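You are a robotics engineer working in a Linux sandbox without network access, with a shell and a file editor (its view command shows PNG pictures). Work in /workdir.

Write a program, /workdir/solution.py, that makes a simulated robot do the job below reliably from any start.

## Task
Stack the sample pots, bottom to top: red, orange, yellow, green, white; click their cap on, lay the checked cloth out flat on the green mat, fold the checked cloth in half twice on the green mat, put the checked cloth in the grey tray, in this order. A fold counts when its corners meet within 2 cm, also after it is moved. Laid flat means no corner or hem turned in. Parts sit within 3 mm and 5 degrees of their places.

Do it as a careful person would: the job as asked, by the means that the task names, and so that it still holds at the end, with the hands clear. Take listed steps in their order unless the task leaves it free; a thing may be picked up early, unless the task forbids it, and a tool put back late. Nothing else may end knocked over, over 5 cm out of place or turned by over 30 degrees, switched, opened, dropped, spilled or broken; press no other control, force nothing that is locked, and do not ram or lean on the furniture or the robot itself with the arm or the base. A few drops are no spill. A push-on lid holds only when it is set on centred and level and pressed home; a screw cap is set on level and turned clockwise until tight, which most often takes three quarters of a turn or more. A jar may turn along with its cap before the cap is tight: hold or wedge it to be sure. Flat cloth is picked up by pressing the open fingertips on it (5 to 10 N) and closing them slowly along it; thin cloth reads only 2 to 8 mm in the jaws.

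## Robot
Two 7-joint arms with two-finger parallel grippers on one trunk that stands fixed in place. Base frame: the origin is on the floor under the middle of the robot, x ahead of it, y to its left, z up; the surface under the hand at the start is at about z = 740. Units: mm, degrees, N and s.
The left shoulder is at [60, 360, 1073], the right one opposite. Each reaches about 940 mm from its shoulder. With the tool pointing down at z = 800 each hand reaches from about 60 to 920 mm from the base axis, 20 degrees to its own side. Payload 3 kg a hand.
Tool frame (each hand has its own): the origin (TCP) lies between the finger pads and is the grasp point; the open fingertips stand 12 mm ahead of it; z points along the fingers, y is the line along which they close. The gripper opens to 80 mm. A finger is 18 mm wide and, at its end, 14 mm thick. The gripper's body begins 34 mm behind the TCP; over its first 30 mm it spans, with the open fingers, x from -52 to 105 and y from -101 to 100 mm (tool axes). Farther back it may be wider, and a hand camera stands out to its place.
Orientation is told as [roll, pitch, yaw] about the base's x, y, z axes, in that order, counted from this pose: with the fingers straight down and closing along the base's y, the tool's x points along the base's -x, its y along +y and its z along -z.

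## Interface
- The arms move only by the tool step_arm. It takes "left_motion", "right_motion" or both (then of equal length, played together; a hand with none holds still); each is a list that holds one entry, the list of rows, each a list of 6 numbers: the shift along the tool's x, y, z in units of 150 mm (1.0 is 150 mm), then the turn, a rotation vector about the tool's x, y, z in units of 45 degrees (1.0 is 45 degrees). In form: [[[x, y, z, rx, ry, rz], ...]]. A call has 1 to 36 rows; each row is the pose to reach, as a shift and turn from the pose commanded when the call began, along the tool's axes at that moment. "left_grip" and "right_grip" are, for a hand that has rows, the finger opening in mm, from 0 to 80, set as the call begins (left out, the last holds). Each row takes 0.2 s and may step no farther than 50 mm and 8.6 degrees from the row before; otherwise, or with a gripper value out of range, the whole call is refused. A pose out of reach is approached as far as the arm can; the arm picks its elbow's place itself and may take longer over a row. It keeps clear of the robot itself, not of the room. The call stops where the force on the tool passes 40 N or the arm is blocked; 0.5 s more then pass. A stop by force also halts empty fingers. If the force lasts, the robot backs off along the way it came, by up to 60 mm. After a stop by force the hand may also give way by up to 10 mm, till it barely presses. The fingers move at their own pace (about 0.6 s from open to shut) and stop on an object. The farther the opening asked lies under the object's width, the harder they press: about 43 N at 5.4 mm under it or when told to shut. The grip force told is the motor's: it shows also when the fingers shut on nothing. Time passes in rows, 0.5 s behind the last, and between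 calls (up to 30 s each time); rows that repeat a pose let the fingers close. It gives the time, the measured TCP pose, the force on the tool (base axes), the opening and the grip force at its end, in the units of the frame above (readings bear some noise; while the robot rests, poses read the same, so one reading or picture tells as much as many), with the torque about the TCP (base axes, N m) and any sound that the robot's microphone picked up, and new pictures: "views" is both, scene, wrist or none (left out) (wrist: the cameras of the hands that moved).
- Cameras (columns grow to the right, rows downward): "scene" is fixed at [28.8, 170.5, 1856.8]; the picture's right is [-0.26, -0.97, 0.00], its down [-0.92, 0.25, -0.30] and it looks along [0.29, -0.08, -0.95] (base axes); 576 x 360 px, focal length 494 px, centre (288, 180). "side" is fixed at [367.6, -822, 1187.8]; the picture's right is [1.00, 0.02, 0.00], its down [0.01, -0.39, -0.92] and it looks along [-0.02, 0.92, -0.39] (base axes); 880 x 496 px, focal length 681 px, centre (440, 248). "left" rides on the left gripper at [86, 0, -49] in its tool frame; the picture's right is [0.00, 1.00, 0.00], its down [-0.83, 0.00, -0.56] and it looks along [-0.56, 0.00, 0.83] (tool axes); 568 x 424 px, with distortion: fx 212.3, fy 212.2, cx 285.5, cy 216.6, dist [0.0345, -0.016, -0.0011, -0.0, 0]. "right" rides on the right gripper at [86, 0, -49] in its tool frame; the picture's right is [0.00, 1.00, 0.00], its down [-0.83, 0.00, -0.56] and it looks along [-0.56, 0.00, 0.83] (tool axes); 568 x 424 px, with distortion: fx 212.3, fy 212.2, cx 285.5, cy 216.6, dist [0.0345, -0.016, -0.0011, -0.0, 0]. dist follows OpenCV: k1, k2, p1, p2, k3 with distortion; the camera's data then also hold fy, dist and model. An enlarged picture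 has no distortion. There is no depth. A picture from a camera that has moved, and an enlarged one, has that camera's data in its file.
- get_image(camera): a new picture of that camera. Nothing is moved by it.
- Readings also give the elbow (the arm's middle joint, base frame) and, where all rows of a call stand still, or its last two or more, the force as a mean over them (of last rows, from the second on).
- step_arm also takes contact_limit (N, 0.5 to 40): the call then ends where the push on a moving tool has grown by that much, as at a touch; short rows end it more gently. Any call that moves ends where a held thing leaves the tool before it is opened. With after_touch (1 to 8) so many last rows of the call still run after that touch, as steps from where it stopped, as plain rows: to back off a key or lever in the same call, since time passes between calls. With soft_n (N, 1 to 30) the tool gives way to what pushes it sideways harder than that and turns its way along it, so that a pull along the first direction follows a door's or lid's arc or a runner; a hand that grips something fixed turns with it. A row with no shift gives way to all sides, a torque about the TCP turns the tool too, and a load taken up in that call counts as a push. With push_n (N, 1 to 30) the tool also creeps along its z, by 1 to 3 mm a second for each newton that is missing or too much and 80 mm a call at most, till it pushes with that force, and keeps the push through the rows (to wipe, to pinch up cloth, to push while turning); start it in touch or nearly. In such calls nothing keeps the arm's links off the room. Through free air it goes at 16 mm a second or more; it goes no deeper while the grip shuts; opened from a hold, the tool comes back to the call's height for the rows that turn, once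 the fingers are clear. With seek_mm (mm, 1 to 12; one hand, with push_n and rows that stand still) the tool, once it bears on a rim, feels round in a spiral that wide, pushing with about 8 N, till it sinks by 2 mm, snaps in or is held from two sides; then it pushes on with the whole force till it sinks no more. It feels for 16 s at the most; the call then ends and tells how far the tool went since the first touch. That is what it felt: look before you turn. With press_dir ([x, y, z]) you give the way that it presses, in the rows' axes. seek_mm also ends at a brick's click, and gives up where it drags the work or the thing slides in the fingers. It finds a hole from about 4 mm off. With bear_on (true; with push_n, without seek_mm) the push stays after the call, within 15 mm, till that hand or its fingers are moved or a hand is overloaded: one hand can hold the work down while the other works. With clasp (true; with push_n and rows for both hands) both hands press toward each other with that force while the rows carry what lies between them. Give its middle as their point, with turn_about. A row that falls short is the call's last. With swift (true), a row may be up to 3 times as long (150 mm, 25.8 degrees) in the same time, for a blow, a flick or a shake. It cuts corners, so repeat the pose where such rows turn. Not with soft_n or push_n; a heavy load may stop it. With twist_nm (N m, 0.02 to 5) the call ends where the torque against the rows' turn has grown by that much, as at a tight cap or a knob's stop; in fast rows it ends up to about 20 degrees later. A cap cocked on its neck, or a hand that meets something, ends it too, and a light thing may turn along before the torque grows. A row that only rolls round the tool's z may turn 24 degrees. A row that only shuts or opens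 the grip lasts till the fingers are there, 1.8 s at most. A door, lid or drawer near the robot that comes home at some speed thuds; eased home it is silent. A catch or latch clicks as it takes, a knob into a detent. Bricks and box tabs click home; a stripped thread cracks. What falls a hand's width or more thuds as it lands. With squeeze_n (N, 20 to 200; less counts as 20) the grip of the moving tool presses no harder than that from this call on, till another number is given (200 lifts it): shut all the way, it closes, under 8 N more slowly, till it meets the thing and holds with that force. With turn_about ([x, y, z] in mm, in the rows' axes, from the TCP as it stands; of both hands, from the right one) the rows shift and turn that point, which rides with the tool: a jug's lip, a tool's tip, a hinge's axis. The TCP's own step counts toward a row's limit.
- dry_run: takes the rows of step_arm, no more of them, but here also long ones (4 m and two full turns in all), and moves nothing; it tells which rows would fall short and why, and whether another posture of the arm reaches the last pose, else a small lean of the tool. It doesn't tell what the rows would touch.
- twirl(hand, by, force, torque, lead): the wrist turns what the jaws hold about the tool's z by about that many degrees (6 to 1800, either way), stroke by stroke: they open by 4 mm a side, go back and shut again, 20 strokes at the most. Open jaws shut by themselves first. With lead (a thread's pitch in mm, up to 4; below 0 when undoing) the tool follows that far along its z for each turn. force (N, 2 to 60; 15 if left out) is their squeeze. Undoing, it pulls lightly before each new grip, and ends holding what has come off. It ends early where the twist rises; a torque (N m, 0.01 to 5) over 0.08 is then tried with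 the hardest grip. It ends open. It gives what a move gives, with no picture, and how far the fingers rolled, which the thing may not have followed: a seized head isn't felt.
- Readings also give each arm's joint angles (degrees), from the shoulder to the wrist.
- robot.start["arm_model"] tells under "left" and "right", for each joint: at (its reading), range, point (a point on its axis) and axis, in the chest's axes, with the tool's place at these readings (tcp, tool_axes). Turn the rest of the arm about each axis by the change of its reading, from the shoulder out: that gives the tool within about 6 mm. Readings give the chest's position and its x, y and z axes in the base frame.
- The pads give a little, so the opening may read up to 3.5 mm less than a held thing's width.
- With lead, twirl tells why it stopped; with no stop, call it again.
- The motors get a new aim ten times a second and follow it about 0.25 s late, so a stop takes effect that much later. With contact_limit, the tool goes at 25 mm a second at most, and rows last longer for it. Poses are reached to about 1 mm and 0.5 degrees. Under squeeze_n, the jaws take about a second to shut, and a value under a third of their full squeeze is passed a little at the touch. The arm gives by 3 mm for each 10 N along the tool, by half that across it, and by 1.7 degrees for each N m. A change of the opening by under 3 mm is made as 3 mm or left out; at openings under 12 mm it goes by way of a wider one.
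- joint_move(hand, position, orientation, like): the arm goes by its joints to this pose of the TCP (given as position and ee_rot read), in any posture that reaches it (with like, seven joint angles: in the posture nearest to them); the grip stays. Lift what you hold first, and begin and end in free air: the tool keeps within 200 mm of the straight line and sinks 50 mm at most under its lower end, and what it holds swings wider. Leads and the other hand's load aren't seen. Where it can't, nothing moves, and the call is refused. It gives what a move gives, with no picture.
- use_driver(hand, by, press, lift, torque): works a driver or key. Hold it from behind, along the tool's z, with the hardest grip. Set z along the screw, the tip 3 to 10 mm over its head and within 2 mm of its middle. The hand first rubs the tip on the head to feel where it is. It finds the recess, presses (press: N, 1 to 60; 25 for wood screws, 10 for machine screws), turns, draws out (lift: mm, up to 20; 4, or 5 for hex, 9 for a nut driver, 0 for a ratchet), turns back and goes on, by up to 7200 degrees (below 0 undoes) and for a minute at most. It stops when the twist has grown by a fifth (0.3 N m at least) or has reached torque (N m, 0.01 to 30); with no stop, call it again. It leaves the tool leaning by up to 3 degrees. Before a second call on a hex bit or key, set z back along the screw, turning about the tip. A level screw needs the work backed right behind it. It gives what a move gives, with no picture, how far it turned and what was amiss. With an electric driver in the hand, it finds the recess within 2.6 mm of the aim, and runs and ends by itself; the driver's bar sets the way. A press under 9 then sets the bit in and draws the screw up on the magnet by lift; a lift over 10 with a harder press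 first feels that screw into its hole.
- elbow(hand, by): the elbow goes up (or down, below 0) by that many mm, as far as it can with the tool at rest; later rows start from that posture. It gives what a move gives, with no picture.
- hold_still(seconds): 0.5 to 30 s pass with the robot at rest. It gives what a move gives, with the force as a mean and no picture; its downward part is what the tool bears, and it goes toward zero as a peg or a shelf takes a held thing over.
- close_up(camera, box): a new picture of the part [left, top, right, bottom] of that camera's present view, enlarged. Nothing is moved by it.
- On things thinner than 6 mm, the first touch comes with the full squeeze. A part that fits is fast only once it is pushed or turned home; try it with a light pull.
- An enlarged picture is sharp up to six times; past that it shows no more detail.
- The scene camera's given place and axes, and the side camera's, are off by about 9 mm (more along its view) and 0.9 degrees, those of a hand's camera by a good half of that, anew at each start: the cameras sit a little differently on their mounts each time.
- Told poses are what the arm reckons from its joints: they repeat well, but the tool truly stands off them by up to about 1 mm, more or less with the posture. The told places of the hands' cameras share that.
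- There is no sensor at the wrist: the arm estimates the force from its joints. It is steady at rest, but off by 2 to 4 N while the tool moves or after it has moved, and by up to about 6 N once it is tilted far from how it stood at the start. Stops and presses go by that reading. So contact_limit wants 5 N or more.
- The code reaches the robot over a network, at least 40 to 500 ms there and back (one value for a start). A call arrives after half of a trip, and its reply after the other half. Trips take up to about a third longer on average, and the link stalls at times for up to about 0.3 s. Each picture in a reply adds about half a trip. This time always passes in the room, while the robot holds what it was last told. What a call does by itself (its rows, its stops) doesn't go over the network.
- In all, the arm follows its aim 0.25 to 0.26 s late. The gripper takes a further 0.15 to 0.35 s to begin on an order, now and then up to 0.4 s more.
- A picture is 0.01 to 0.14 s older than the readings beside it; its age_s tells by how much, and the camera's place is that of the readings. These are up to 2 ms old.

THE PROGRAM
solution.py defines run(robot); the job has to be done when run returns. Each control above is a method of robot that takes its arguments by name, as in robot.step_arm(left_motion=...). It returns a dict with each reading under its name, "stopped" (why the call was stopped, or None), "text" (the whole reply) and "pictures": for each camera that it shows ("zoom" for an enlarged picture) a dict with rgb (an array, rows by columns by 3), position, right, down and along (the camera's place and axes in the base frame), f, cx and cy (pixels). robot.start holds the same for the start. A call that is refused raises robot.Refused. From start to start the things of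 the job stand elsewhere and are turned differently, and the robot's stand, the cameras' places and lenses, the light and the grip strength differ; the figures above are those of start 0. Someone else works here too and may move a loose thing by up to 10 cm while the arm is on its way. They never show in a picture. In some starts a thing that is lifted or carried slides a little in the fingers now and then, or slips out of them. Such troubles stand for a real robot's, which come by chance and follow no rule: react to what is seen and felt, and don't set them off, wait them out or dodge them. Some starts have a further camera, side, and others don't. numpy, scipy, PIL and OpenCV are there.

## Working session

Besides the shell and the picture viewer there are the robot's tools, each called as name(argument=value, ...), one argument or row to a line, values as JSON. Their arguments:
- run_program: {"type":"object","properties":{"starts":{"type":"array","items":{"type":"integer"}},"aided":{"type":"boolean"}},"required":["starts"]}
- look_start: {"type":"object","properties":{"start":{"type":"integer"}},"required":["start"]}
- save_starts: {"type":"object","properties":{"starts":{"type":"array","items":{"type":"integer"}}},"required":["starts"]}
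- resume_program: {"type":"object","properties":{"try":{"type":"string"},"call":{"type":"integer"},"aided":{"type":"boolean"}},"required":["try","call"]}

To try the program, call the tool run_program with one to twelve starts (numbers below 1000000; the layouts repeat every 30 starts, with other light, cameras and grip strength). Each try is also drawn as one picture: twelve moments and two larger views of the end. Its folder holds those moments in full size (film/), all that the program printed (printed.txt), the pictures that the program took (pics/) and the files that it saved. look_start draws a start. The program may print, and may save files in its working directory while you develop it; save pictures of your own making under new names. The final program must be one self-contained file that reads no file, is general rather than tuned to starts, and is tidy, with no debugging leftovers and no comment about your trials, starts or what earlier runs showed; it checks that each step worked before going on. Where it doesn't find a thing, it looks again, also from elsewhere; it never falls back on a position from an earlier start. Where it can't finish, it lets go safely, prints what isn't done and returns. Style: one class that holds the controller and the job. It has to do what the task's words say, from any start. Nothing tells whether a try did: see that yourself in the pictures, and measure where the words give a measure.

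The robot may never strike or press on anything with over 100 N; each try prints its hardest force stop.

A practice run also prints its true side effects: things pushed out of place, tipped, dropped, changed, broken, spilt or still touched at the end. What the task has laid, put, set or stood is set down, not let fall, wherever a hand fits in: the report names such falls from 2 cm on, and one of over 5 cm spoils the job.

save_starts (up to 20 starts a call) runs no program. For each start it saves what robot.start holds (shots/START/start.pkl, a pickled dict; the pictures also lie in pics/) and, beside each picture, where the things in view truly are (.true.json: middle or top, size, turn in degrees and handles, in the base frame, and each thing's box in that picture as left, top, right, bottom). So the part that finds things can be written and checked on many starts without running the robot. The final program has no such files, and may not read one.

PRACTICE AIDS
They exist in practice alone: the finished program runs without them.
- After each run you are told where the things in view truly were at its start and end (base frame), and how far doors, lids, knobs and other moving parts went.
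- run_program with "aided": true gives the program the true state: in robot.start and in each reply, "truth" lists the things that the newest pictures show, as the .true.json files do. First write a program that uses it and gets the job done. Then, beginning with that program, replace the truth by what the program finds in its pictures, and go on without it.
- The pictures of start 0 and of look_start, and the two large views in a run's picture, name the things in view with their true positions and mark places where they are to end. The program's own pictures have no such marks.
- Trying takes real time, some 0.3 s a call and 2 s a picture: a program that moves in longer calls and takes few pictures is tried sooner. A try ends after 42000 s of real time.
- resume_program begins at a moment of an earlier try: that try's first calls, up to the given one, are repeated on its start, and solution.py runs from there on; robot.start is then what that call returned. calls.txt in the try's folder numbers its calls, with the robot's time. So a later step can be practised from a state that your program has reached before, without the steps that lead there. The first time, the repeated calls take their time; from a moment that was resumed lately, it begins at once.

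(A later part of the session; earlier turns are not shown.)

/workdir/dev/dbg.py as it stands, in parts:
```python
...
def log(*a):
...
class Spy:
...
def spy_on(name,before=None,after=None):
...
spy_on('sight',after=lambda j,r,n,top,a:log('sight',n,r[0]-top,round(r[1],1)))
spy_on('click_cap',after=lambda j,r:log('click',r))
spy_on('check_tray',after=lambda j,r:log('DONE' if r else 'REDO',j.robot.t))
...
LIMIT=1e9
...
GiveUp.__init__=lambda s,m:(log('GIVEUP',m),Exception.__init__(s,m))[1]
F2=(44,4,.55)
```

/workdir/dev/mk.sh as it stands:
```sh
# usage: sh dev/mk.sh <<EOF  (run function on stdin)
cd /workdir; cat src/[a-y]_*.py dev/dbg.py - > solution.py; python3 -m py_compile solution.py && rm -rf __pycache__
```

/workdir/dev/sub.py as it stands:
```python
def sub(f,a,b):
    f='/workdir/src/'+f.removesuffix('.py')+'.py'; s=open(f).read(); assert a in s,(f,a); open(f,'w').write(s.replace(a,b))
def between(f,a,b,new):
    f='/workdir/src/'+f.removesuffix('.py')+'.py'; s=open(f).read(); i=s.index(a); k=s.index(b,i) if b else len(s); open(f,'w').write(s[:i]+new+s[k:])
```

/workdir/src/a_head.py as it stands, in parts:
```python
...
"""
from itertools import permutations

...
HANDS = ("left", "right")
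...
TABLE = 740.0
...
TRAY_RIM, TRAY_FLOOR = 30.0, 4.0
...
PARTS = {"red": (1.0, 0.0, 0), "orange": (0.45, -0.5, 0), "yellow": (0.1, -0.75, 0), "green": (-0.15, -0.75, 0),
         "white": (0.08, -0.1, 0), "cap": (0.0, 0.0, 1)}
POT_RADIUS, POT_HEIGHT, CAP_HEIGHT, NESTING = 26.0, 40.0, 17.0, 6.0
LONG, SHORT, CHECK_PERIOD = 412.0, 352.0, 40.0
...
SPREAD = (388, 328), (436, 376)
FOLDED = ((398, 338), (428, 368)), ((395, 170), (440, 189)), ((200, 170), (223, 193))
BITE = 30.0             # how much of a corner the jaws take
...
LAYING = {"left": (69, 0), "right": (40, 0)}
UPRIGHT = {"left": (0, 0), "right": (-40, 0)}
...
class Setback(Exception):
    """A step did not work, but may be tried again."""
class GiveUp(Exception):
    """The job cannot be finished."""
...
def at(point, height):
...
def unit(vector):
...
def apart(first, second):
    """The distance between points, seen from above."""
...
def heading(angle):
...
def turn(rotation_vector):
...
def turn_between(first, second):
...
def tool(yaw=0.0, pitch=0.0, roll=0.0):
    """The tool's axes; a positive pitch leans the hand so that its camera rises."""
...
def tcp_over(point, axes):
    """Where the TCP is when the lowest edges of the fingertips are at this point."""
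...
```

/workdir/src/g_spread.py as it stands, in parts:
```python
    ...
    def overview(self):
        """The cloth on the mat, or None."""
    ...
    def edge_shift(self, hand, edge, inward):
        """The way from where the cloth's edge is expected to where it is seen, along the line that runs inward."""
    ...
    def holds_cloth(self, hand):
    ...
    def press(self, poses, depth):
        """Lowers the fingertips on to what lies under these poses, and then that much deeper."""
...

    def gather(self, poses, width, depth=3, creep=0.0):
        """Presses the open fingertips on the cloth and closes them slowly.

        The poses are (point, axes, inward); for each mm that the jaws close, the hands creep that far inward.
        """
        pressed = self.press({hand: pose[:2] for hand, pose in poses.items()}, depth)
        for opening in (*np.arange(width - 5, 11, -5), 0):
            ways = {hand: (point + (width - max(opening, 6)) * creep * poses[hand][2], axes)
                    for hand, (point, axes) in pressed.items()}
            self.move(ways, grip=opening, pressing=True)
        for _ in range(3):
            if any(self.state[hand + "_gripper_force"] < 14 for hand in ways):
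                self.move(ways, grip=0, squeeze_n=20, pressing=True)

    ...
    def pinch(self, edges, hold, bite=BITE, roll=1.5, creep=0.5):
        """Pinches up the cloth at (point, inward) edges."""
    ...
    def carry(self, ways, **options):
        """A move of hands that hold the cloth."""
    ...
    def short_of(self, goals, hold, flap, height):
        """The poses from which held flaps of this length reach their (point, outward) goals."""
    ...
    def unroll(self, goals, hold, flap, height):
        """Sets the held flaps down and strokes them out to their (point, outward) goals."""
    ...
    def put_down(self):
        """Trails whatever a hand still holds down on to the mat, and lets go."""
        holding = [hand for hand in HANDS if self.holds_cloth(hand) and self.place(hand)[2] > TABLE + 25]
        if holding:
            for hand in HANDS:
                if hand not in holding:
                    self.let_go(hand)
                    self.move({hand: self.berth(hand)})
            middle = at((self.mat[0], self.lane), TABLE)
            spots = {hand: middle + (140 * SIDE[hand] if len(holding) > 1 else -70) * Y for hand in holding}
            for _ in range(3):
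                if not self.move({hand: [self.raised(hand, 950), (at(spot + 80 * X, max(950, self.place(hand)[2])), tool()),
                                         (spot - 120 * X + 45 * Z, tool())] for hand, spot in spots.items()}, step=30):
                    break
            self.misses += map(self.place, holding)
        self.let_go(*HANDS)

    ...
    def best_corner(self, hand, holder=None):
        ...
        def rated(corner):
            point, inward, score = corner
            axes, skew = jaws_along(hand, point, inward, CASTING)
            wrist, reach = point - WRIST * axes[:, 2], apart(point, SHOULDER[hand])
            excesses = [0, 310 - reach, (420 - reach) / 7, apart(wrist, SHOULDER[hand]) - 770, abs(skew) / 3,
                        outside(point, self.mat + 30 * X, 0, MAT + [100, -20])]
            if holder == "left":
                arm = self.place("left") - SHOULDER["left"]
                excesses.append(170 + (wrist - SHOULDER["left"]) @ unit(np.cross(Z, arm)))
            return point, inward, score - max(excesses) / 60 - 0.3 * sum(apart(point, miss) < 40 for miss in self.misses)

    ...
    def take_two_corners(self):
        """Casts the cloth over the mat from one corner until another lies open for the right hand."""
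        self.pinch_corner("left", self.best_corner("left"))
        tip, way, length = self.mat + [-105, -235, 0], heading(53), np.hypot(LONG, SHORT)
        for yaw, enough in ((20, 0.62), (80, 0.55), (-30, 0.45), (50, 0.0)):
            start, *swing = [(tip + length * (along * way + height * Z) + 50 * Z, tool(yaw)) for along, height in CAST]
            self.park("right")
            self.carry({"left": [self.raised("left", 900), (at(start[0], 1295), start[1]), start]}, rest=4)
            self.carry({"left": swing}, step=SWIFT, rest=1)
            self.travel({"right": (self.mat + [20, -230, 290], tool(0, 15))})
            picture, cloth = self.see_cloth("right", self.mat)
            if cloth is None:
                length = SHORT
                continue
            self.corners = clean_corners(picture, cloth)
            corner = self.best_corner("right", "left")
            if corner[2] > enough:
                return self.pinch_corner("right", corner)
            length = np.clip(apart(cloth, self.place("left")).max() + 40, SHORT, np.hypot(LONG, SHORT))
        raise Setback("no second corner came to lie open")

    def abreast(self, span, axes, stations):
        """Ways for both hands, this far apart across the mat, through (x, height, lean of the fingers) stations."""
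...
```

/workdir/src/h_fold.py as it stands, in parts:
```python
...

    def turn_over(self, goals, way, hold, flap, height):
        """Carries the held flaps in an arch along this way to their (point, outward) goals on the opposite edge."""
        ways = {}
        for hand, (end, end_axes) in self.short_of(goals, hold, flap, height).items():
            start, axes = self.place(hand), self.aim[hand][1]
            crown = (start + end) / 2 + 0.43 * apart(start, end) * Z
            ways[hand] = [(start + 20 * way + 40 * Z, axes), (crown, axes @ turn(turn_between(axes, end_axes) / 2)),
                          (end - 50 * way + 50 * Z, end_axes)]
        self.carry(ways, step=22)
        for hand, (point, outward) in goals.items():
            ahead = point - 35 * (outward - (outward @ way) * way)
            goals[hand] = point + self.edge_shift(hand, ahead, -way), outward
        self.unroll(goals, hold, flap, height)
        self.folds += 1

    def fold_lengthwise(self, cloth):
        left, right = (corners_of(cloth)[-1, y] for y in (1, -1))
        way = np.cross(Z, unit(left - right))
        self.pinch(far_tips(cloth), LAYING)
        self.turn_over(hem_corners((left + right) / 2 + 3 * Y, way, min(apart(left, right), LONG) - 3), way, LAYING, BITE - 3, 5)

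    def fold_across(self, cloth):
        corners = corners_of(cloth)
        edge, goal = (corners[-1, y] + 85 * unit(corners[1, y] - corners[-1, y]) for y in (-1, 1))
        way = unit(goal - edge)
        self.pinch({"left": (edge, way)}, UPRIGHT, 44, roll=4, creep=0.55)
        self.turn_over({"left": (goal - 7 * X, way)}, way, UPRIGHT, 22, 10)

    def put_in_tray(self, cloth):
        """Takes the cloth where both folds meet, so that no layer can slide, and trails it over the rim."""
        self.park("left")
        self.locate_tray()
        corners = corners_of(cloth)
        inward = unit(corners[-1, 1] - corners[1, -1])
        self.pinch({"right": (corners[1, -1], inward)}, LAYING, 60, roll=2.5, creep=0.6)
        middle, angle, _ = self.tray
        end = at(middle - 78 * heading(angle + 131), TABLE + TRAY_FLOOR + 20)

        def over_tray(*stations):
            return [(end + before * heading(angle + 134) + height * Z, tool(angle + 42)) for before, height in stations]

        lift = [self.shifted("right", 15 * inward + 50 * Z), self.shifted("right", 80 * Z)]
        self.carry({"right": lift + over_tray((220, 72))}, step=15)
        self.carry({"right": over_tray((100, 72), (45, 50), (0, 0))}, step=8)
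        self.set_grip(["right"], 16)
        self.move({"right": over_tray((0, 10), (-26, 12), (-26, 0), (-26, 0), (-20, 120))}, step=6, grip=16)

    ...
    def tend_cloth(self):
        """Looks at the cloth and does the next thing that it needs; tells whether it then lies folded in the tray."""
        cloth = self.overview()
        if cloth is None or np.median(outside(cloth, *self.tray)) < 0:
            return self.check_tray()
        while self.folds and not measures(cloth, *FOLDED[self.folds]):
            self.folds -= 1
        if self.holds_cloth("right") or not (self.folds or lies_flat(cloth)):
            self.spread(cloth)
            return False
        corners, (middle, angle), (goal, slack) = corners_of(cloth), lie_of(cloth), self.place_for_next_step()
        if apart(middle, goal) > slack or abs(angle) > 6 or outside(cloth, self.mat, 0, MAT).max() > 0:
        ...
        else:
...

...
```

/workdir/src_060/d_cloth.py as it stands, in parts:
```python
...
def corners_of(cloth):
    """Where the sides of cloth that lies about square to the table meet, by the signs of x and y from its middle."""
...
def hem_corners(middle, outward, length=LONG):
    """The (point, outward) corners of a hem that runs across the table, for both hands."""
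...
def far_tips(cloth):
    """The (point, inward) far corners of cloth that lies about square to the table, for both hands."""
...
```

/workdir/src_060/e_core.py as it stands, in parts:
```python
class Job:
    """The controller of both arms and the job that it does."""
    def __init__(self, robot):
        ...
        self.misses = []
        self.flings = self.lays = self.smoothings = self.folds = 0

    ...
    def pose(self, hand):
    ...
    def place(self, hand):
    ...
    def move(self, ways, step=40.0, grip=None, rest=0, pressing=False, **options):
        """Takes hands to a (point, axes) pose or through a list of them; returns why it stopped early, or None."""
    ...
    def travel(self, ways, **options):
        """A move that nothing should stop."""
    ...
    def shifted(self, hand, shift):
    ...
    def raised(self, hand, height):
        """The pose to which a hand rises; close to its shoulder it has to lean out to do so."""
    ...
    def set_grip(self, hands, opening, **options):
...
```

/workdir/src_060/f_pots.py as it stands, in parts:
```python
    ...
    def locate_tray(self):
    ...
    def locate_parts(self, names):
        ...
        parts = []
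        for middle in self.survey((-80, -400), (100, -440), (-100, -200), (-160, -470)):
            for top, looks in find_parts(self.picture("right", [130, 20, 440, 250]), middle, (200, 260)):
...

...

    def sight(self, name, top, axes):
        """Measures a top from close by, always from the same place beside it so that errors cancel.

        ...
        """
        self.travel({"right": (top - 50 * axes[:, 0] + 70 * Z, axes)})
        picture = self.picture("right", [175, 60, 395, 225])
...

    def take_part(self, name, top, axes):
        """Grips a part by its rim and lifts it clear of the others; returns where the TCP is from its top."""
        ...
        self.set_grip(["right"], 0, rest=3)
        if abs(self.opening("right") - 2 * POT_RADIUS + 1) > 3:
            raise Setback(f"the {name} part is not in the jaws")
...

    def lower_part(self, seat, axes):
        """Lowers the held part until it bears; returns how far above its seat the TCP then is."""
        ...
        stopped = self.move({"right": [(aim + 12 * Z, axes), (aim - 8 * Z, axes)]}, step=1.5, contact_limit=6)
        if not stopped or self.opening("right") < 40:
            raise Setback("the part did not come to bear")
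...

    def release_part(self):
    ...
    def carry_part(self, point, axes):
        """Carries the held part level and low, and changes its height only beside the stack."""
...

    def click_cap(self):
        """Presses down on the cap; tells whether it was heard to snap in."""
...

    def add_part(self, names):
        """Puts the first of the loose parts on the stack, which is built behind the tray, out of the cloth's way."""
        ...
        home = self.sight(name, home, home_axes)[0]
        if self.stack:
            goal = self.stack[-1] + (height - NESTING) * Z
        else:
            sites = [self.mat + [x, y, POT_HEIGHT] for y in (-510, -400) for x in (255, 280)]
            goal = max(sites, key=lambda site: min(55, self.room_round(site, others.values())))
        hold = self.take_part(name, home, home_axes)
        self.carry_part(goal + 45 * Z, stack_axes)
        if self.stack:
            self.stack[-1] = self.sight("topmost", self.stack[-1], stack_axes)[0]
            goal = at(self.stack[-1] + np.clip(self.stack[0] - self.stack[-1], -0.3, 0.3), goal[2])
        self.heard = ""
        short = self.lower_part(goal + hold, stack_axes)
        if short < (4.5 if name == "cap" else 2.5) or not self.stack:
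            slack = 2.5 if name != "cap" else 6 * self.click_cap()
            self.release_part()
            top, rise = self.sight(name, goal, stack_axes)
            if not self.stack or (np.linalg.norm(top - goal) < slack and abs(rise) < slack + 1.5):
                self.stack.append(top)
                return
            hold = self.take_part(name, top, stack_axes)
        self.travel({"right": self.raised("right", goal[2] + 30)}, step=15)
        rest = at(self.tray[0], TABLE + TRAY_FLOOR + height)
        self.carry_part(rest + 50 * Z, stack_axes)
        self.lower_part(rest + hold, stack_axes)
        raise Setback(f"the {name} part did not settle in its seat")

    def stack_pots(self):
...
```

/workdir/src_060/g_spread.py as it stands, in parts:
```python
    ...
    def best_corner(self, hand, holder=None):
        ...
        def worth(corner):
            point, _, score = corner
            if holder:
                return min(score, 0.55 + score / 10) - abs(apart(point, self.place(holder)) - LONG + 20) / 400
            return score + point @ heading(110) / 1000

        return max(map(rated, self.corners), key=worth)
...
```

```bash
cd /workdir && python3 - <<'EOF'
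exec(open('dev/sub.py').read())
sub('a_head','from itertools import permutations','from contextlib import suppress\nfrom itertools import permutations')
sub('a_head','(223, 193))','(223, 197))')
sub('e_core','self.flings = self.lays = self.smoothings = self.folds = 0','self.flings = self.lays = self.smoothings = self.thin_pinches = self.folds = 0')
sub('f_pots','(-160, -470)):','(-160, -470), (240, -470)):')
sub('f_pots','''    def take_part(self, name, top, axes):''','''    def holds_part(self):
        return abs(self.opening("right") - 2 * POT_RADIUS + 1) < 3

    def take_part(self, name, top, axes):''')
sub('f_pots','if abs(self.opening("right") - 2 * POT_RADIUS + 1) > 3:','if not self.holds_part():')
sub('f_pots','if not stopped or self.opening("right") < 40:','if not stopped or not self.holds_part():')
between('f_pots','    def click_cap(self):','    def add_part(','''    def set_aside(self):
        """Sets a part that is still held down in the tray, and frees the hand."""
        if self.holds_part():
            floor, axes = at(self.tray[0], TABLE + TRAY_FLOOR), self.aim["right"][1]
            with suppress(Setback):
                self.travel({"right": self.shifted("right", 30 * Z)}, step=15)
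                self.carry_part(floor + 80 * Z, axes)
                self.move({"right": (floor + 10 * Z, axes)}, step=2, contact_limit=6)
        self.release_part()

    def click_cap(self, top, axes):
        """Presses on the cap with the shut fingertips, here and there, until it is heard to snap in."""
        presses = [(26, top), (35, top)] + [(35, top + 10 * heading(angle)) for angle in (180, 0, 90, 270)]
        while "snap" not in self.heard and "click" not in self.heard:
            if not presses:
                return False
            force, spot = presses.pop(0)
            self.set_grip(["right"], 0)
            self.travel({"right": (tcp_over(spot + 6 * Z, axes), axes)}, step=15)
            self.move({"right": self.shifted("right", -35 * Z)}, step=1.2, contact_limit=force)
            self.move({"right": self.shifted("right", 15 * Z)}, step=8)
        return True

''')
between('f_pots','''        if self.stack:
            self.stack[-1] = self.sight(''',None,'''        if self.stack:
            self.stack.append(self.sight("topmost", self.stack.pop(), stack_axes)[0])
            goal = at(self.stack[-1] + np.clip(self.stack[0] - self.stack[-1], -0.3, 0.3), goal[2])
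        self.heard = ""
        if self.lower_part(goal + hold, stack_axes) > (4.5 if name == "cap" else 2.5) and self.stack:
            raise Setback(f"the {name} part did not sink into its seat")
        self.release_part()
        slack = 2.5 if name != "cap" else 6 * self.click_cap(goal, stack_axes)
        top, rise = self.sight(name, goal, stack_axes, grip=66)
        if self.stack and (np.linalg.norm(top - goal) >= slack or abs(rise) > slack + 1.5):
            self.take_part(name, top, stack_axes)
            raise Setback(f"the {name} part does not sit right")
        self.stack.append(top)

    def stack_pots(self):
        self.locate_tray()
        for _ in range(3 * len(PARTS)):
            try:
                self.add_part(list(PARTS)[len(self.stack):])
            except Setback:
                self.set_aside()
            if len(self.stack) == len(PARTS):
                return
        raise GiveUp(f"the {list(PARTS)[len(self.stack)]} part could not be stacked")

''')
sub('f_pots','def sight(self, name, top, axes):','def sight(self, name, top, axes, grip=None):')
sub('f_pots','70 * Z, axes)})','70 * Z, axes)}, grip=grip)')

sub('g_spread','''        pressed = self.press({hand: pose[:2] for hand, pose in poses.items()}, depth)
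        for opening in (*np.arange(width - 5, 11, -5), 0):
            ways = {hand: (point + (width - max(opening, 6)) * creep * poses[hand][2], axes)
                    for hand, (point, axes) in pressed.items()}
            self.move(ways, grip=opening, pressing=True)
''','''        pressed, relief = self.press({hand: pose[:2] for hand, pose in poses.items()}, 3), 0
        for opening in (*np.arange(width - 5, 11, -5), 0):
            ways = {hand: (point + (width - max(opening, 6)) * creep * poses[hand][2] + relief * Z, axes)
                    for hand, (point, axes) in pressed.items()}
            if "limit" in (self.move(ways, grip=opening, pressing=True) or ""):
                relief += 3
''')
sub('g_spread','def gather(self, poses, width, depth=3, creep=0.0):','def gather(self, poses, width, creep=0.0):')
sub('g_spread','''and closes them slowly.
''','''and closes them slowly, easing off if they catch on the mat.
''')
sub('g_spread','''                self.move(ways, grip=0, squeeze_n=20, pressing=True)''','''                self.set_grip(ways, 0, squeeze_n=20, pressing=True)''')
between('g_spread','''            middle = at((self.mat[0], self.lane), TABLE)''','''            self.misses += map''','''            axes = {hand: tool() for hand in HANDS}
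            ways = self.abreast(260 if len(holding) > 1 else 180, axes, [(420, 300, 0), (520, 45, 0)])
            for _ in range(3):
                if not self.move({hand: [self.raised(hand, 950), *ways[hand]] for hand in holding}, step=30):
                    break
''')
sub('g_spread','''            if holder == "left":
''','''            if holder:
                excesses.append(240 - apart(point, self.place(holder)))
            if holder == "left":
''')
sub('g_spread','''            length = np.clip(apart(cloth, self.place("left")).max() + 40, SHORT, np.hypot(LONG, SHORT))
''','''            length = min(apart(cloth, self.place("left")).max() + 40, np.hypot(LONG, SHORT))
            if length < SHORT - 20:
                break
''')

between('h_fold','    def turn_over(','    def put_in_tray(','''    def turn_over(self, goals, way, hold, flap, height):
        """Carries the held flaps in an arch along this way towards their (point, outward) goals on the opposite edge.

        Returns the goals as they are seen from close by.
        """
        ways = {}
        for hand, (end, end_axes) in self.short_of(goals, hold, flap, height).items():
            start, axes = self.place(hand), self.aim[hand][1]
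            crown = (start + end) / 2 + 0.43 * apart(start, end) * Z
            ways[hand] = [(start + 20 * way + 40 * Z, axes), (crown, axes @ turn(turn_between(axes, end_axes) / 2)),
                          (end - 50 * way + 50 * Z, end_axes)]
        self.carry(ways, step=22)
        return {hand: (point + self.edge_shift(hand, point - 35 * (outward - (outward @ way) * way), -way), outward)
                for hand, (point, outward) in goals.items()}

    def fold_lengthwise(self, cloth):
        left, right = (corners_of(cloth)[-1, y] for y in (1, -1))
        way = np.cross(Z, unit(left - right))
        goals = hem_corners((left + right) / 2 + 3 * Y, way, min(apart(left, right), LONG) - 3)
        self.pinch(far_tips(cloth), LAYING)
        self.unroll(self.turn_over(goals, way, LAYING, BITE - 3, 5), LAYING, BITE - 3, 5)
        self.folds, self.thin_pinches = 1, 0

    def fold_across(self, cloth):
        """Takes both layers by their right end; where the bend comes to lie tells how long a flap the jaws hold."""
        corners = corners_of(cloth)
        edge, goal = (corners[-1, y] + 85 * unit(corners[1, y] - corners[-1, y]) for y in (-1, 1))
        way = unit(goal - edge)
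        self.pinch({"left": (edge, way)}, UPRIGHT, 44, roll=4, creep=0.55)
        if self.opening("left") < 4.3 and self.thin_pinches < 3:
            self.thin_pinches += 1
            return self.unroll({"left": (edge, -way)}, UPRIGHT, 40, 8)
        goals = self.turn_over({"left": (goal - 7 * X, way)}, way, UPRIGHT, 35, 10)
        self.carry(self.short_of(goals, UPRIGHT, 55, 10), step=12)
        bend = goals["left"][0] - 220 * way
        self.travel({"right": (bend + [50, -150, 300], tool(0, 20))})
        self.unroll(goals, UPRIGHT, np.interp(self.edge_shift("right", bend, way) @ way, [-4, 4], [19, 46]), 10)
        self.folds = 2

''')
sub('h_fold','''        self.carry({"right": over_tray((100, 72),''','''        self.overview()
        self.carry({"right": over_tray((100, 72),''')
sub('h_fold','middle - 78 * heading(angle + 131)','middle - 70 * heading(angle + 131)')
s=open('dev/dbg.py').read()
s=s.replace("spy_on('click_cap',after=lambda j,r:","spy_on('click_cap',after=lambda j,r,*a:").replace("F2=(44,4,.55)","spy_on('overview',after=lambda j,r:r is not None and j.folds==2 and j.holds_cloth('right') and log('trail',apart(r,j.place('right')).max().round(1),j.place('right')))")
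open('dev/dbg.py','w').write(s)
EOF
cat > dev/r_var.py <<'EOF'
def run(robot):
    global LIMIT; LIMIT=1200
    Job(Spy(robot)).run()
EOF
sh dev/mk.sh < dev/r_var.py; sed -n '/def gather/,/def straddle/p' src/g_spread.py; grep -h -B1 -A2 "gather.*left the tool" runs/061_start102/log.txt | head -8 | cut -c1-200
```

```text
    def gather(self, poses, width, creep=0.0):
        """Presses the open fingertips on the cloth and closes them slowly, easing off if they catch on the mat.

        The poses are (point, axes, inward); for each mm that the jaws close, the hands creep that far inward.
        """
        pressed, relief = self.press({hand: pose[:2] for hand, pose in poses.items()}, 3), 0
        for opening in (*np.arange(width - 5, 11, -5), 0):
            ways = {hand: (point + (width - max(opening, 6)) * creep * poses[hand][2] + relief * Z, axes)
                    for hand, (point, axes) in pressed.items()}
            if "limit" in (self.move(ways, grip=opening, pressing=True) or ""):
                relief += 3
        for _ in range(3):
            if any(self.state[hand + "_gripper_force"] < 14 for hand in ways):
                self.set_grip(ways, 0, squeeze_n=20, pressing=True)

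    def straddle(self, edges, hold, bite, roll):
```

```bash
cd /workdir && ls && wc -l src/*.py && cat dev/mk.sh && cat dev/r_var.py && cat src/a_head.py src/b_cam.py
```

```text
dev
pics
runs
shots
solution.py
src
src_052
src_060
start0
summ.py
  115 src/a_head.py
  175 src/b_cam.py
   62 src/c_pots.py
  135 src/d_cloth.py
  137 src/e_core.py
  147 src/f_pots.py
  293 src/g_spread.py
  158 src/h_fold.py
    4 src/z_run.py
 1226 total
# usage: sh dev/mk.sh <<EOF  (run function on stdin)
cd /workdir; cat src/[a-y]_*.py dev/dbg.py - > solution.py; python3 -m py_compile solution.py && rm -rf __pycache__
def run(robot):
    global LIMIT; LIMIT=1200
    Job(Spy(robot)).run()
"""Stacks and caps the sample pots, then spreads the checked cloth, folds it twice and puts it in the tray.

Everything is found with the hand cameras, whose mounts are first calibrated on the grid of the mat.
Lengths are in mm, angles in degrees, and places in the base frame.
"""
from contextlib import suppress
from itertools import permutations

import cv2
import numpy as np
from scipy import ndimage, optimize
from scipy.spatial import cKDTree
from scipy.spatial.transform import Rotation

HANDS = ("left", "right")
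SIDE = {"left": 1, "right": -1}
X, Y, Z = np.eye(3)
SHOULDER = {hand: 60 * X + 360 * SIDE[hand] * Y for hand in HANDS}
WRIST = 207.0           # how far the wrist is behind the TCP
SWIFT = 148.0           # the length of a row in a fling
FINGER_LINE = 0.24      # the fingers hide what lies lower than this in a hand picture (tangent of the angle)

TABLE = 740.0
MAT = np.array([440.0, 570.0])
MAT_GRID = 50.0
TRAY = np.array([229.0, 259.0])
TRAY_RIM, TRAY_FLOOR = 30.0, 4.0

# The parts of the stack from the bottom up, with their looks as looks_of tells them.
PARTS = {"red": (1.0, 0.0, 0), "orange": (0.45, -0.5, 0), "yellow": (0.1, -0.75, 0), "green": (-0.15, -0.75, 0),
         "white": (0.08, -0.1, 0), "cap": (0.0, 0.0, 1)}
POT_RADIUS, POT_HEIGHT, CAP_HEIGHT, NESTING = 26.0, 40.0, 17.0, 6.0

LONG, SHORT, CHECK_PERIOD = 412.0, 352.0, 40.0
# The least and the greatest length and width that the cloth shows when it is roughly spread, and after each good fold.
SPREAD = (388, 328), (436, 376)
FOLDED = ((398, 338), (428, 368)), ((395, 170), (440, 189)), ((200, 170), (223, 197))
BITE = 30.0             # how much of a corner the jaws take
GAP = 8.0               # how far outside an edge the outer finger comes down for a pinch
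PAT = 4.5               # the height at which the fingertips flatten cloth without bearing on the mat
# How the hands take the cloth: the yaw that each prefers, counted from the straight way out of its shoulder, and its pitch.
CASTING = {"left": (69, 25), "right": (-69, 15)}
LAYING = {"left": (69, 0), "right": (40, 0)}
UPRIGHT = {"left": (0, 0), "right": (-40, 0)}
# The way of a hand that casts hanging cloth out behind it: along the mat and above it, in lengths of the cloth.
CAST = ((0.59, 0.93), (0.41, 0.92), (0.22, 0.92), (0.04, 0.92), (0.22, 0.83), (1.0, 0.02))
STEPS = 90              # how often the cloth is looked at and handled before the job is given up


class Setback(Exception):
    """A step did not work, but may be tried again."""


class GiveUp(Exception):
    """The job cannot be finished."""


# Geometry

def at(point, height):
    return np.array([point[0], point[1], height], float)


def unit(vector):
    return vector / np.linalg.norm(vector)


def apart(first, second):
    """The distance between points, seen from above."""
    return np.linalg.norm((first - second)[..., :2], axis=-1)


def heading(angle):
    return np.cos(np.radians(angle)) * X + np.sin(np.radians(angle)) * Y


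def bearing(vector):
    return np.degrees(np.arctan2(vector[1], vector[0]))


def nearest_turn(angle, wanted, period):
    return wanted + (angle - wanted + period / 2) % period - period / 2


def turn(rotation_vector):
    return Rotation.from_rotvec(rotation_vector, degrees=True).as_matrix()


def turn_between(first, second):
    return Rotation.from_matrix(first.T @ second).as_rotvec(degrees=True)


def tool(yaw=0.0, pitch=0.0, roll=0.0):
    """The tool's axes; a positive pitch leans the hand so that its camera rises."""
    return Rotation.from_euler("xyz", [roll, pitch, yaw], degrees=True).as_matrix() @ np.diag([-1.0, 1.0, -1.0])


def pointed(axes, towards, angle):
    """These axes, leaned so that the fingers point a little towards a level direction."""
    return turn(np.cross(-Z, towards) * angle) @ axes


def jaws_along(hand, point, direction, hold):
    """The axes within a hand's range at which its jaws close best along a level direction, and how far they are off."""
    straight, (preferred, pitch) = bearing(point - SHOULDER[hand]), hold[hand]
    yaw = nearest_turn(bearing(direction) + 90, straight + preferred, 180)
    skew = np.clip(yaw, straight - 120, straight + 120) - yaw
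    return tool(yaw + skew, max(pitch, np.interp(apart(point, SHOULDER[hand]), [265, 315], [15, 0]))), skew


def tcp_over(point, axes):
    """Where the TCP is when the lowest edges of the fingertips are at this point."""
    return point - 12 * axes[:, 2] + 9 * axes[:, 0] * np.clip(10 * axes[2, 0], -1, 1)


# Pictures

def axes_of(picture):
    return np.array([picture["right"], picture["down"], picture["along"]], float).T


def lens_of(picture):
    matrix = np.array([[picture["f"], 0, picture["cx"] - 0.5],
                       [0, picture.get("fy", picture["f"]), picture["cy"] - 0.5],
                       [0, 0, 1.0]])
    return matrix, np.asarray(picture.get("dist", np.zeros(5)), float)


def remounted(picture, mount):
    """The picture with its camera shifted and turned by the six numbers of a mount's error."""
    axes = axes_of(picture)
    right, down, along = (axes @ turn(mount[3:])).T
    return dict(picture, position=picture["position"] + axes @ mount[:3], right=right, down=down, along=along)


def project(picture, points):
    """The pixels of these points, and which of them are in free view."""
    local = (np.asarray(points, float) - picture["position"]) @ axes_of(picture)
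    depth = np.maximum(local[..., 2], 1.0)
    x, y = local[..., 0] / depth, local[..., 1] / depth
    matrix, (k1, k2, p1, p2, k3) = lens_of(picture)
    r2 = np.minimum(x * x + y * y, 3.0)
    radial = 1 + r2 * (k1 + r2 * (k2 + r2 * k3))
    u = matrix[0, 0] * (x * radial + 2 * p1 * x * y + p2 * (r2 + 2 * x * x)) + matrix[0, 2]
    v = matrix[1, 1] * (y * radial + 2 * p2 * x * y + p1 * (r2 + 2 * y * y)) + matrix[1, 2]
    rows, cols = picture["rgb"].shape[:2]
    seen = (local[..., 2] > 1) & (u >= 0) & (u <= cols - 1) & (v >= 0) & (v <= rows - 1) & (y < FINGER_LINE)
    return np.stack([u, v], -1), seen


def colours_at(picture, points):
    """The colours that the picture shows at a two-dimensional array of points, and which are in free view."""
    pixels, seen = project(picture, points)
    return cv2.remap(picture["rgb"], pixels.astype(np.float32), None, cv2.INTER_LINEAR,
                     borderMode=cv2.BORDER_REPLICATE), seen


def local_rays(picture, pixels):
    flat = cv2.undistortPoints(np.asarray(pixels, float).reshape(-1, 1, 2), *lens_of(picture))[:, 0]
    return np.c_[flat, np.ones(len(flat))]


def on_plane(picture, rays, height):
    ways = rays @ axes_of(picture).T
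    return (picture["position"] + ways * ((height - picture["position"][2]) / np.minimum(ways[:, 2:], -1e-3)))[:, :2]


def level_grid(middle, reach, cell=1.0):
    """Points on a level plane round a middle; rows run along x and columns along y."""
    x, y = np.meshgrid(*(np.arange(-r, r + cell / 2, cell) for r in reach), indexing="ij")
    return middle + x[..., None] * X + y[..., None] * Y


def tints(rgb, blur=1.0):
    """How red and how blue each pixel is against its green, whatever its brightness."""
    light = np.log(cv2.GaussianBlur(rgb.astype(np.float32), (0, 0), blur) + 6)
    return light[..., 0] - light[..., 1], light[..., 2] - light[..., 1]


def disc(radius):
    return cv2.getStructuringElement(cv2.MORPH_ELLIPSE, (2 * radius + 1,) * 2)


def peak(values):
    return np.unravel_index(np.argmax(values), values.shape)


def correlate(values, pattern):
    return cv2.filter2D(values.astype(np.float32), -1, pattern.astype(np.float32), borderType=cv2.BORDER_CONSTANT)


def edge_field(rgb, blur, faint):
    """Edge strength from 0 to 1 at each pixel, as a complex number whose angle is twice that of the edge's normal."""
    light = cv2.GaussianBlur(np.log(rgb.astype(np.float32) + 12), (0, 0), blur)
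    light -= 0.5 * light.mean(2, keepdims=True)
    slope = np.gradient(light, axis=1) + 1j * np.gradient(light, axis=0)
    return (slope ** 2).sum(2) / ((np.abs(slope) ** 2).sum(2) + faint ** 2)


def match_edges(field, outline):
    """For each place, the share of an outline, given like an edge field, that is found there."""
    return (correlate(field.real, outline.real) + correlate(field.imag, outline.imag)) / np.abs(outline).sum()


# Mat and tray

def mat_coloured(rgb):
    red, blue = tints(rgb, 2.0)
    return (red < -0.12) & (blue < -0.06)


def outside(points, middle, angle, size):
    """How far points lie outside a level rectangle, seen from above; negative within it."""
    return (np.abs((points - middle) @ turn(angle * Z))[..., :2] - size / 2).max(-1)


def find_mat(picture):
    """The middle of the green rectangle that has no green round about, or None."""
    grid = level_grid(at(picture["position"], TABLE), MAT, 3)
    rgb, seen = colours_at(picture, grid)
    distance = outside(level_grid(0 * Z, (360, 360), 3), 0 * Z, 0, MAT)
    pattern = -distance * np.exp(-(distance / 16) ** 2)
    match = correlate(np.where(mat_coloured(rgb), 1, -1) * seen, pattern) / np.abs(pattern).sum()
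    return grid[peak(match)] if match.max() > 0.5 else None


def find_tray(picture, middle):
    """The middle, turn and size of the rectangle of edges that is the tray's rim, or None."""
    grid = level_grid(middle + TRAY_RIM * Z, (270, 290), 2)
    rgb, seen = colours_at(picture, grid)
    field = edge_field(rgb, 0.7, 0.03) * seen
    best, clearest = None, 0.52
    for angle in range(-30, 31):
        distance = outside(level_grid(0 * Z, (180, 180), 2), 0 * Z, angle, TRAY)
        normal = np.gradient(distance, axis=1) + 1j * np.gradient(distance, axis=0)
        match = match_edges(field, np.exp(2j * np.angle(normal) - (distance / 2) ** 2))
        if match.max() > clearest:
            best, clearest = (grid[peak(match)], angle, TRAY), match.max()
    return best


def grid_lines(picture, mat):
    """Rays to points on the thin pale lines of the mat, and the base axis that each line runs across."""
    grey = np.log(picture["rgb"].astype(np.float32).sum(2) + 20)
    d = {order: ndimage.gaussian_filter(grey, 1.3, order=order) for order in ((0, 1), (1, 0), (0, 2), (2, 0), (1, 1))}
    angle = 0.5 * np.arctan2(-2 * d[1, 1], d[2, 0] - d[0, 2])
    nx, ny = np.cos(angle), np.sin(angle)
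    curve = d[0, 2] * nx * nx + 2 * d[1, 1] * nx * ny + d[2, 0] * ny * ny
    shift = -(d[0, 1] * nx + d[1, 0] * ny) / np.minimum(curve, -1e-6)
    inside = cv2.erode(mat_coloured(picture["rgb"]).astype(np.uint8), disc(4)) > 0
    v, u = np.nonzero(inside & (curve < -0.022) & (np.abs(shift) < 0.55))
    if not len(v):
        return np.zeros((0, 3)), np.zeros(0, int)
    normals = np.c_[nx[v, u], ny[v, u]]
    pixels = np.c_[u, v] + normals * shift[v, u][:, None]
    rays = local_rays(picture, pixels)
    places = on_plane(picture, rays, TABLE)
    ways = np.abs(on_plane(picture, local_rays(picture, pixels + normals[:, ::-1] * [1, -1]), TABLE) - places)
    steep = np.linalg.norm(places - picture["position"][:2], axis=1) < 1.3 * (picture["position"][2] - TABLE)
    on_mat = (np.abs(places - mat[:2]) < MAT / 2 - 15).all(1)
    good = np.nonzero(on_mat & steep & (ways.min(1) < 0.2 * ways.max(1)))[0]
    good = good[::max(1, len(good) // 500)]
    return rays[good], ways[good].argmin(1)


def fit_mounts(views, mat):
    """The mount errors that bring the grid lines of all (hand, picture) views together, and the worst misfit."""
    lines = [(HANDS.index(hand), picture, *grid_lines(picture, mat)) for hand, picture in views]
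    if min(len(rays) for _, _, rays, _ in lines) < 60:
        return None, np.inf

    def misfits(values):
        pitch = MAT_GRID + values[15]
        for index, picture, rays, across in lines:
            places = on_plane(remounted(picture, values[6 * index:6 * index + 6]), rays, TABLE + values[16])
            places = (places - mat[:2]) @ turn(values[14] * Z)[:2, :2] - values[12:14]
            yield (places[np.arange(len(across)), across] + pitch / 2) % pitch - pitch / 2

    def residuals(values):
        return np.concatenate([*misfits(values), values[:12] * np.tile([0.1, 0.1, 0.1, 1, 1, 1], 2)])

    values = np.zeros(17)
    phases = np.exp(2j * np.pi * residuals(values)[:-12] / MAT_GRID)
    across = np.concatenate([line[3] for line in lines])
    values[12:14] = [np.angle(phases[across == axis].sum()) * MAT_GRID / (2 * np.pi) for axis in (0, 1)]
    for scale in (5, 0.7):
        values = optimize.least_squares(residuals, values, loss="cauchy", f_scale=scale).x
    return dict(zip(HANDS, values[:12].reshape(2, 6))), max(np.median(np.abs(m)) for m in misfits(values))
```

```bash
cd /workdir && cat src/h_fold.py src/z_run.py
```

```text
    # Folding and putting away

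    def turn_over(self, goals, way, hold, flap, height):
        """Carries the held flaps in an arch along this way towards their (point, outward) goals on the opposite edge.

        Returns the goals as they are seen from close by.
        """
        ways = {}
        for hand, (end, end_axes) in self.short_of(goals, hold, flap, height).items():
            start, axes = self.place(hand), self.aim[hand][1]
            crown = (start + end) / 2 + 0.43 * apart(start, end) * Z
            ways[hand] = [(start + 20 * way + 40 * Z, axes), (crown, axes @ turn(turn_between(axes, end_axes) / 2)),
                          (end - 50 * way + 50 * Z, end_axes)]
        self.carry(ways, step=22)
        return {hand: (point + self.edge_shift(hand, point - 35 * (outward - (outward @ way) * way), -way), outward)
                for hand, (point, outward) in goals.items()}

    def fold_lengthwise(self, cloth):
        left, right = (corners_of(cloth)[-1, y] for y in (1, -1))
        way = np.cross(Z, unit(left - right))
        goals = hem_corners((left + right) / 2 + 3 * Y, way, min(apart(left, right), LONG) - 3)
        self.pinch(far_tips(cloth), LAYING)
        self.unroll(self.turn_over(goals, way, LAYING, BITE - 3, 5), LAYING, BITE - 3, 5)
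        self.folds, self.thin_pinches = 1, 0

    def fold_across(self, cloth):
        """Takes both layers by their right end; where the bend comes to lie tells how long a flap the jaws hold."""
        corners = corners_of(cloth)
        edge, goal = (corners[-1, y] + 85 * unit(corners[1, y] - corners[-1, y]) for y in (-1, 1))
        way = unit(goal - edge)
        self.pinch({"left": (edge, way)}, UPRIGHT, 44, roll=4, creep=0.55)
        if self.opening("left") < 4.3 and self.thin_pinches < 3:
            self.thin_pinches += 1
            return self.unroll({"left": (edge, -way)}, UPRIGHT, 40, 8)
        goals = self.turn_over({"left": (goal - 7 * X, way)}, way, UPRIGHT, 35, 10)
        self.carry(self.short_of(goals, UPRIGHT, 55, 10), step=12)
        bend = goals["left"][0] - 220 * way
        self.travel({"right": (bend + [50, -150, 300], tool(0, 20))})
        self.unroll(goals, UPRIGHT, np.interp(self.edge_shift("right", bend, way) @ way, [-4, 4], [19, 46]), 10)
        self.folds = 2

    def put_in_tray(self, cloth):
        """Takes the cloth where both folds meet, so that no layer can slide, and trails it over the rim."""
        self.park("left")
        self.locate_tray()
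        corners = corners_of(cloth)
        inward = unit(corners[-1, 1] - corners[1, -1])
        self.pinch({"right": (corners[1, -1], inward)}, LAYING, 60, roll=2.5, creep=0.6)
        middle, angle, _ = self.tray
        end = at(middle - 70 * heading(angle + 131), TABLE + TRAY_FLOOR + 20)

        def over_tray(*stations):
            return [(end + before * heading(angle + 134) + height * Z, tool(angle + 42)) for before, height in stations]

        lift = [self.shifted("right", 15 * inward + 50 * Z), self.shifted("right", 80 * Z)]
        self.carry({"right": lift + over_tray((220, 72))}, step=15)
        self.overview()
        self.carry({"right": over_tray((100, 72), (45, 50), (0, 0))}, step=8)
        self.set_grip(["right"], 16)
        self.move({"right": over_tray((0, 10), (-26, 12), (-26, 0), (-26, 0), (-20, 120))}, step=6, grip=16)

    def cloth_in_tray(self):
        """The cloth if it lies in the tray or over its rim, else None."""
        floor = at(self.tray[0], TABLE + TRAY_FLOOR)
        for _ in self.survey(floor - self.mat, floor - self.mat + [-40, 60, 0]):
            picture, cloth = self.see_cloth("right", floor)
            if cloth is not None and outside(cloth, *self.tray).min() < -40:
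                return dyed_part(picture, cloth)
        return None

    def take_from_tray(self, cloth):
        inner = cloth[outside(cloth, *self.tray) < outside(cloth, *self.tray).min() + 30].mean(0)
        spot = self.tray[0] + np.clip(inner - self.tray[0], -55, 55)
        point = tcp_over(at(spot, TABLE + TRAY_FLOOR), tool())
        self.hover({"right": (point, tool())}, grip=70, squeeze_n=200)
        self.gather({"right": (point, tool(), Y)}, 70)
        self.carry({"right": self.raised("right", 1180)}, step=20)
        self.put_down()
        self.park("right")

    def check_tray(self):
        """Tells whether the cloth lies folded in the tray; if it is there but not so, it goes back on the mat."""
        self.put_down()
        self.park("left")
        cloth = self.cloth_in_tray()
        if cloth is None:
            raise Setback("the cloth was not found")
        if self.folds == 2 and self.lies_stowed(cloth):
            return True
        self.folds = 0
        self.take_from_tray(cloth)
        return False

    def lies_stowed(self, cloth):
        return measures(cloth, (190, 160), (232, 205), 0.5) and outside(cloth, *self.tray).max() < 10

    def place_for_next_step(self):
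        """Where the cloth's middle should be for the next fold or for the way into the tray, and how closely."""
        if self.folds == 0:
            return at((self.far_hem - SHORT / 2, self.lane), TABLE), 25
        if self.folds == 1:
            return at((455, self.lane), TABLE), 35
        return at((self.tray[0][0] - 170, max(self.tray[0][1] + 272, self.mat[1] - 168)), TABLE), 14

    def tend_cloth(self):
        """Looks at the cloth and does the next thing that it needs; tells whether it then lies folded in the tray."""
        cloth = self.overview()
        if cloth is None or np.median(outside(cloth, *self.tray)) < 0:
            return self.check_tray()
        while self.folds and not measures(cloth, *FOLDED[self.folds]):
            self.folds -= 1
        if self.holds_cloth("right") or not (self.folds or lies_flat(cloth)):
            self.spread(cloth)
            return False
        corners, (middle, angle), (goal, slack) = corners_of(cloth), lie_of(cloth), self.place_for_next_step()
        if apart(middle, goal) > slack or abs(angle) > 6 or outside(cloth, self.mat, 0, MAT).max() > 0:
            self.drag(cloth, goal)
        elif self.folds and not self.smoothings:
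            self.smoothings = 1
            for y in (-1, 1)[self.folds - 1:]:
                self.smooth(corners[-1, y], unit(y * Y - X), 2 + 6 * self.folds)
        elif self.folds == 0:
            self.fold_lengthwise(cloth)
        elif self.folds == 1:
            self.fold_across(cloth)
        else:
            self.put_in_tray(cloth)
            return self.check_tray()
        return False

    def fold_cloth(self):
        for _ in range(STEPS):
            try:
                if self.tend_cloth():
                    return
            except Setback:
                self.clear_hands()
        raise GiveUp("the cloth did not come to lie as it should")

    # The whole job

    def clear_hands(self):
        self.put_down()
        for hand in HANDS[::-1]:
            self.move({hand: self.berth(hand)})
            self.untwist(hand)

    def run(self):
        to_do = ["stacking and capping the pots", "laying out and folding the cloth, and putting it in the tray"]
        try:
            self.get_bearings()
            for step in (self.stack_pots, self.fold_cloth):
                step()
                self.clear_hands()
                del to_do[0]
        except (GiveUp, Setback, self.robot.Refused) as reason:
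            print(f"Stopped, because {reason}. Not done: {'; '.join(to_do)}.")
            self.clear_hands()


def run(robot):
    Job(robot).run()
```

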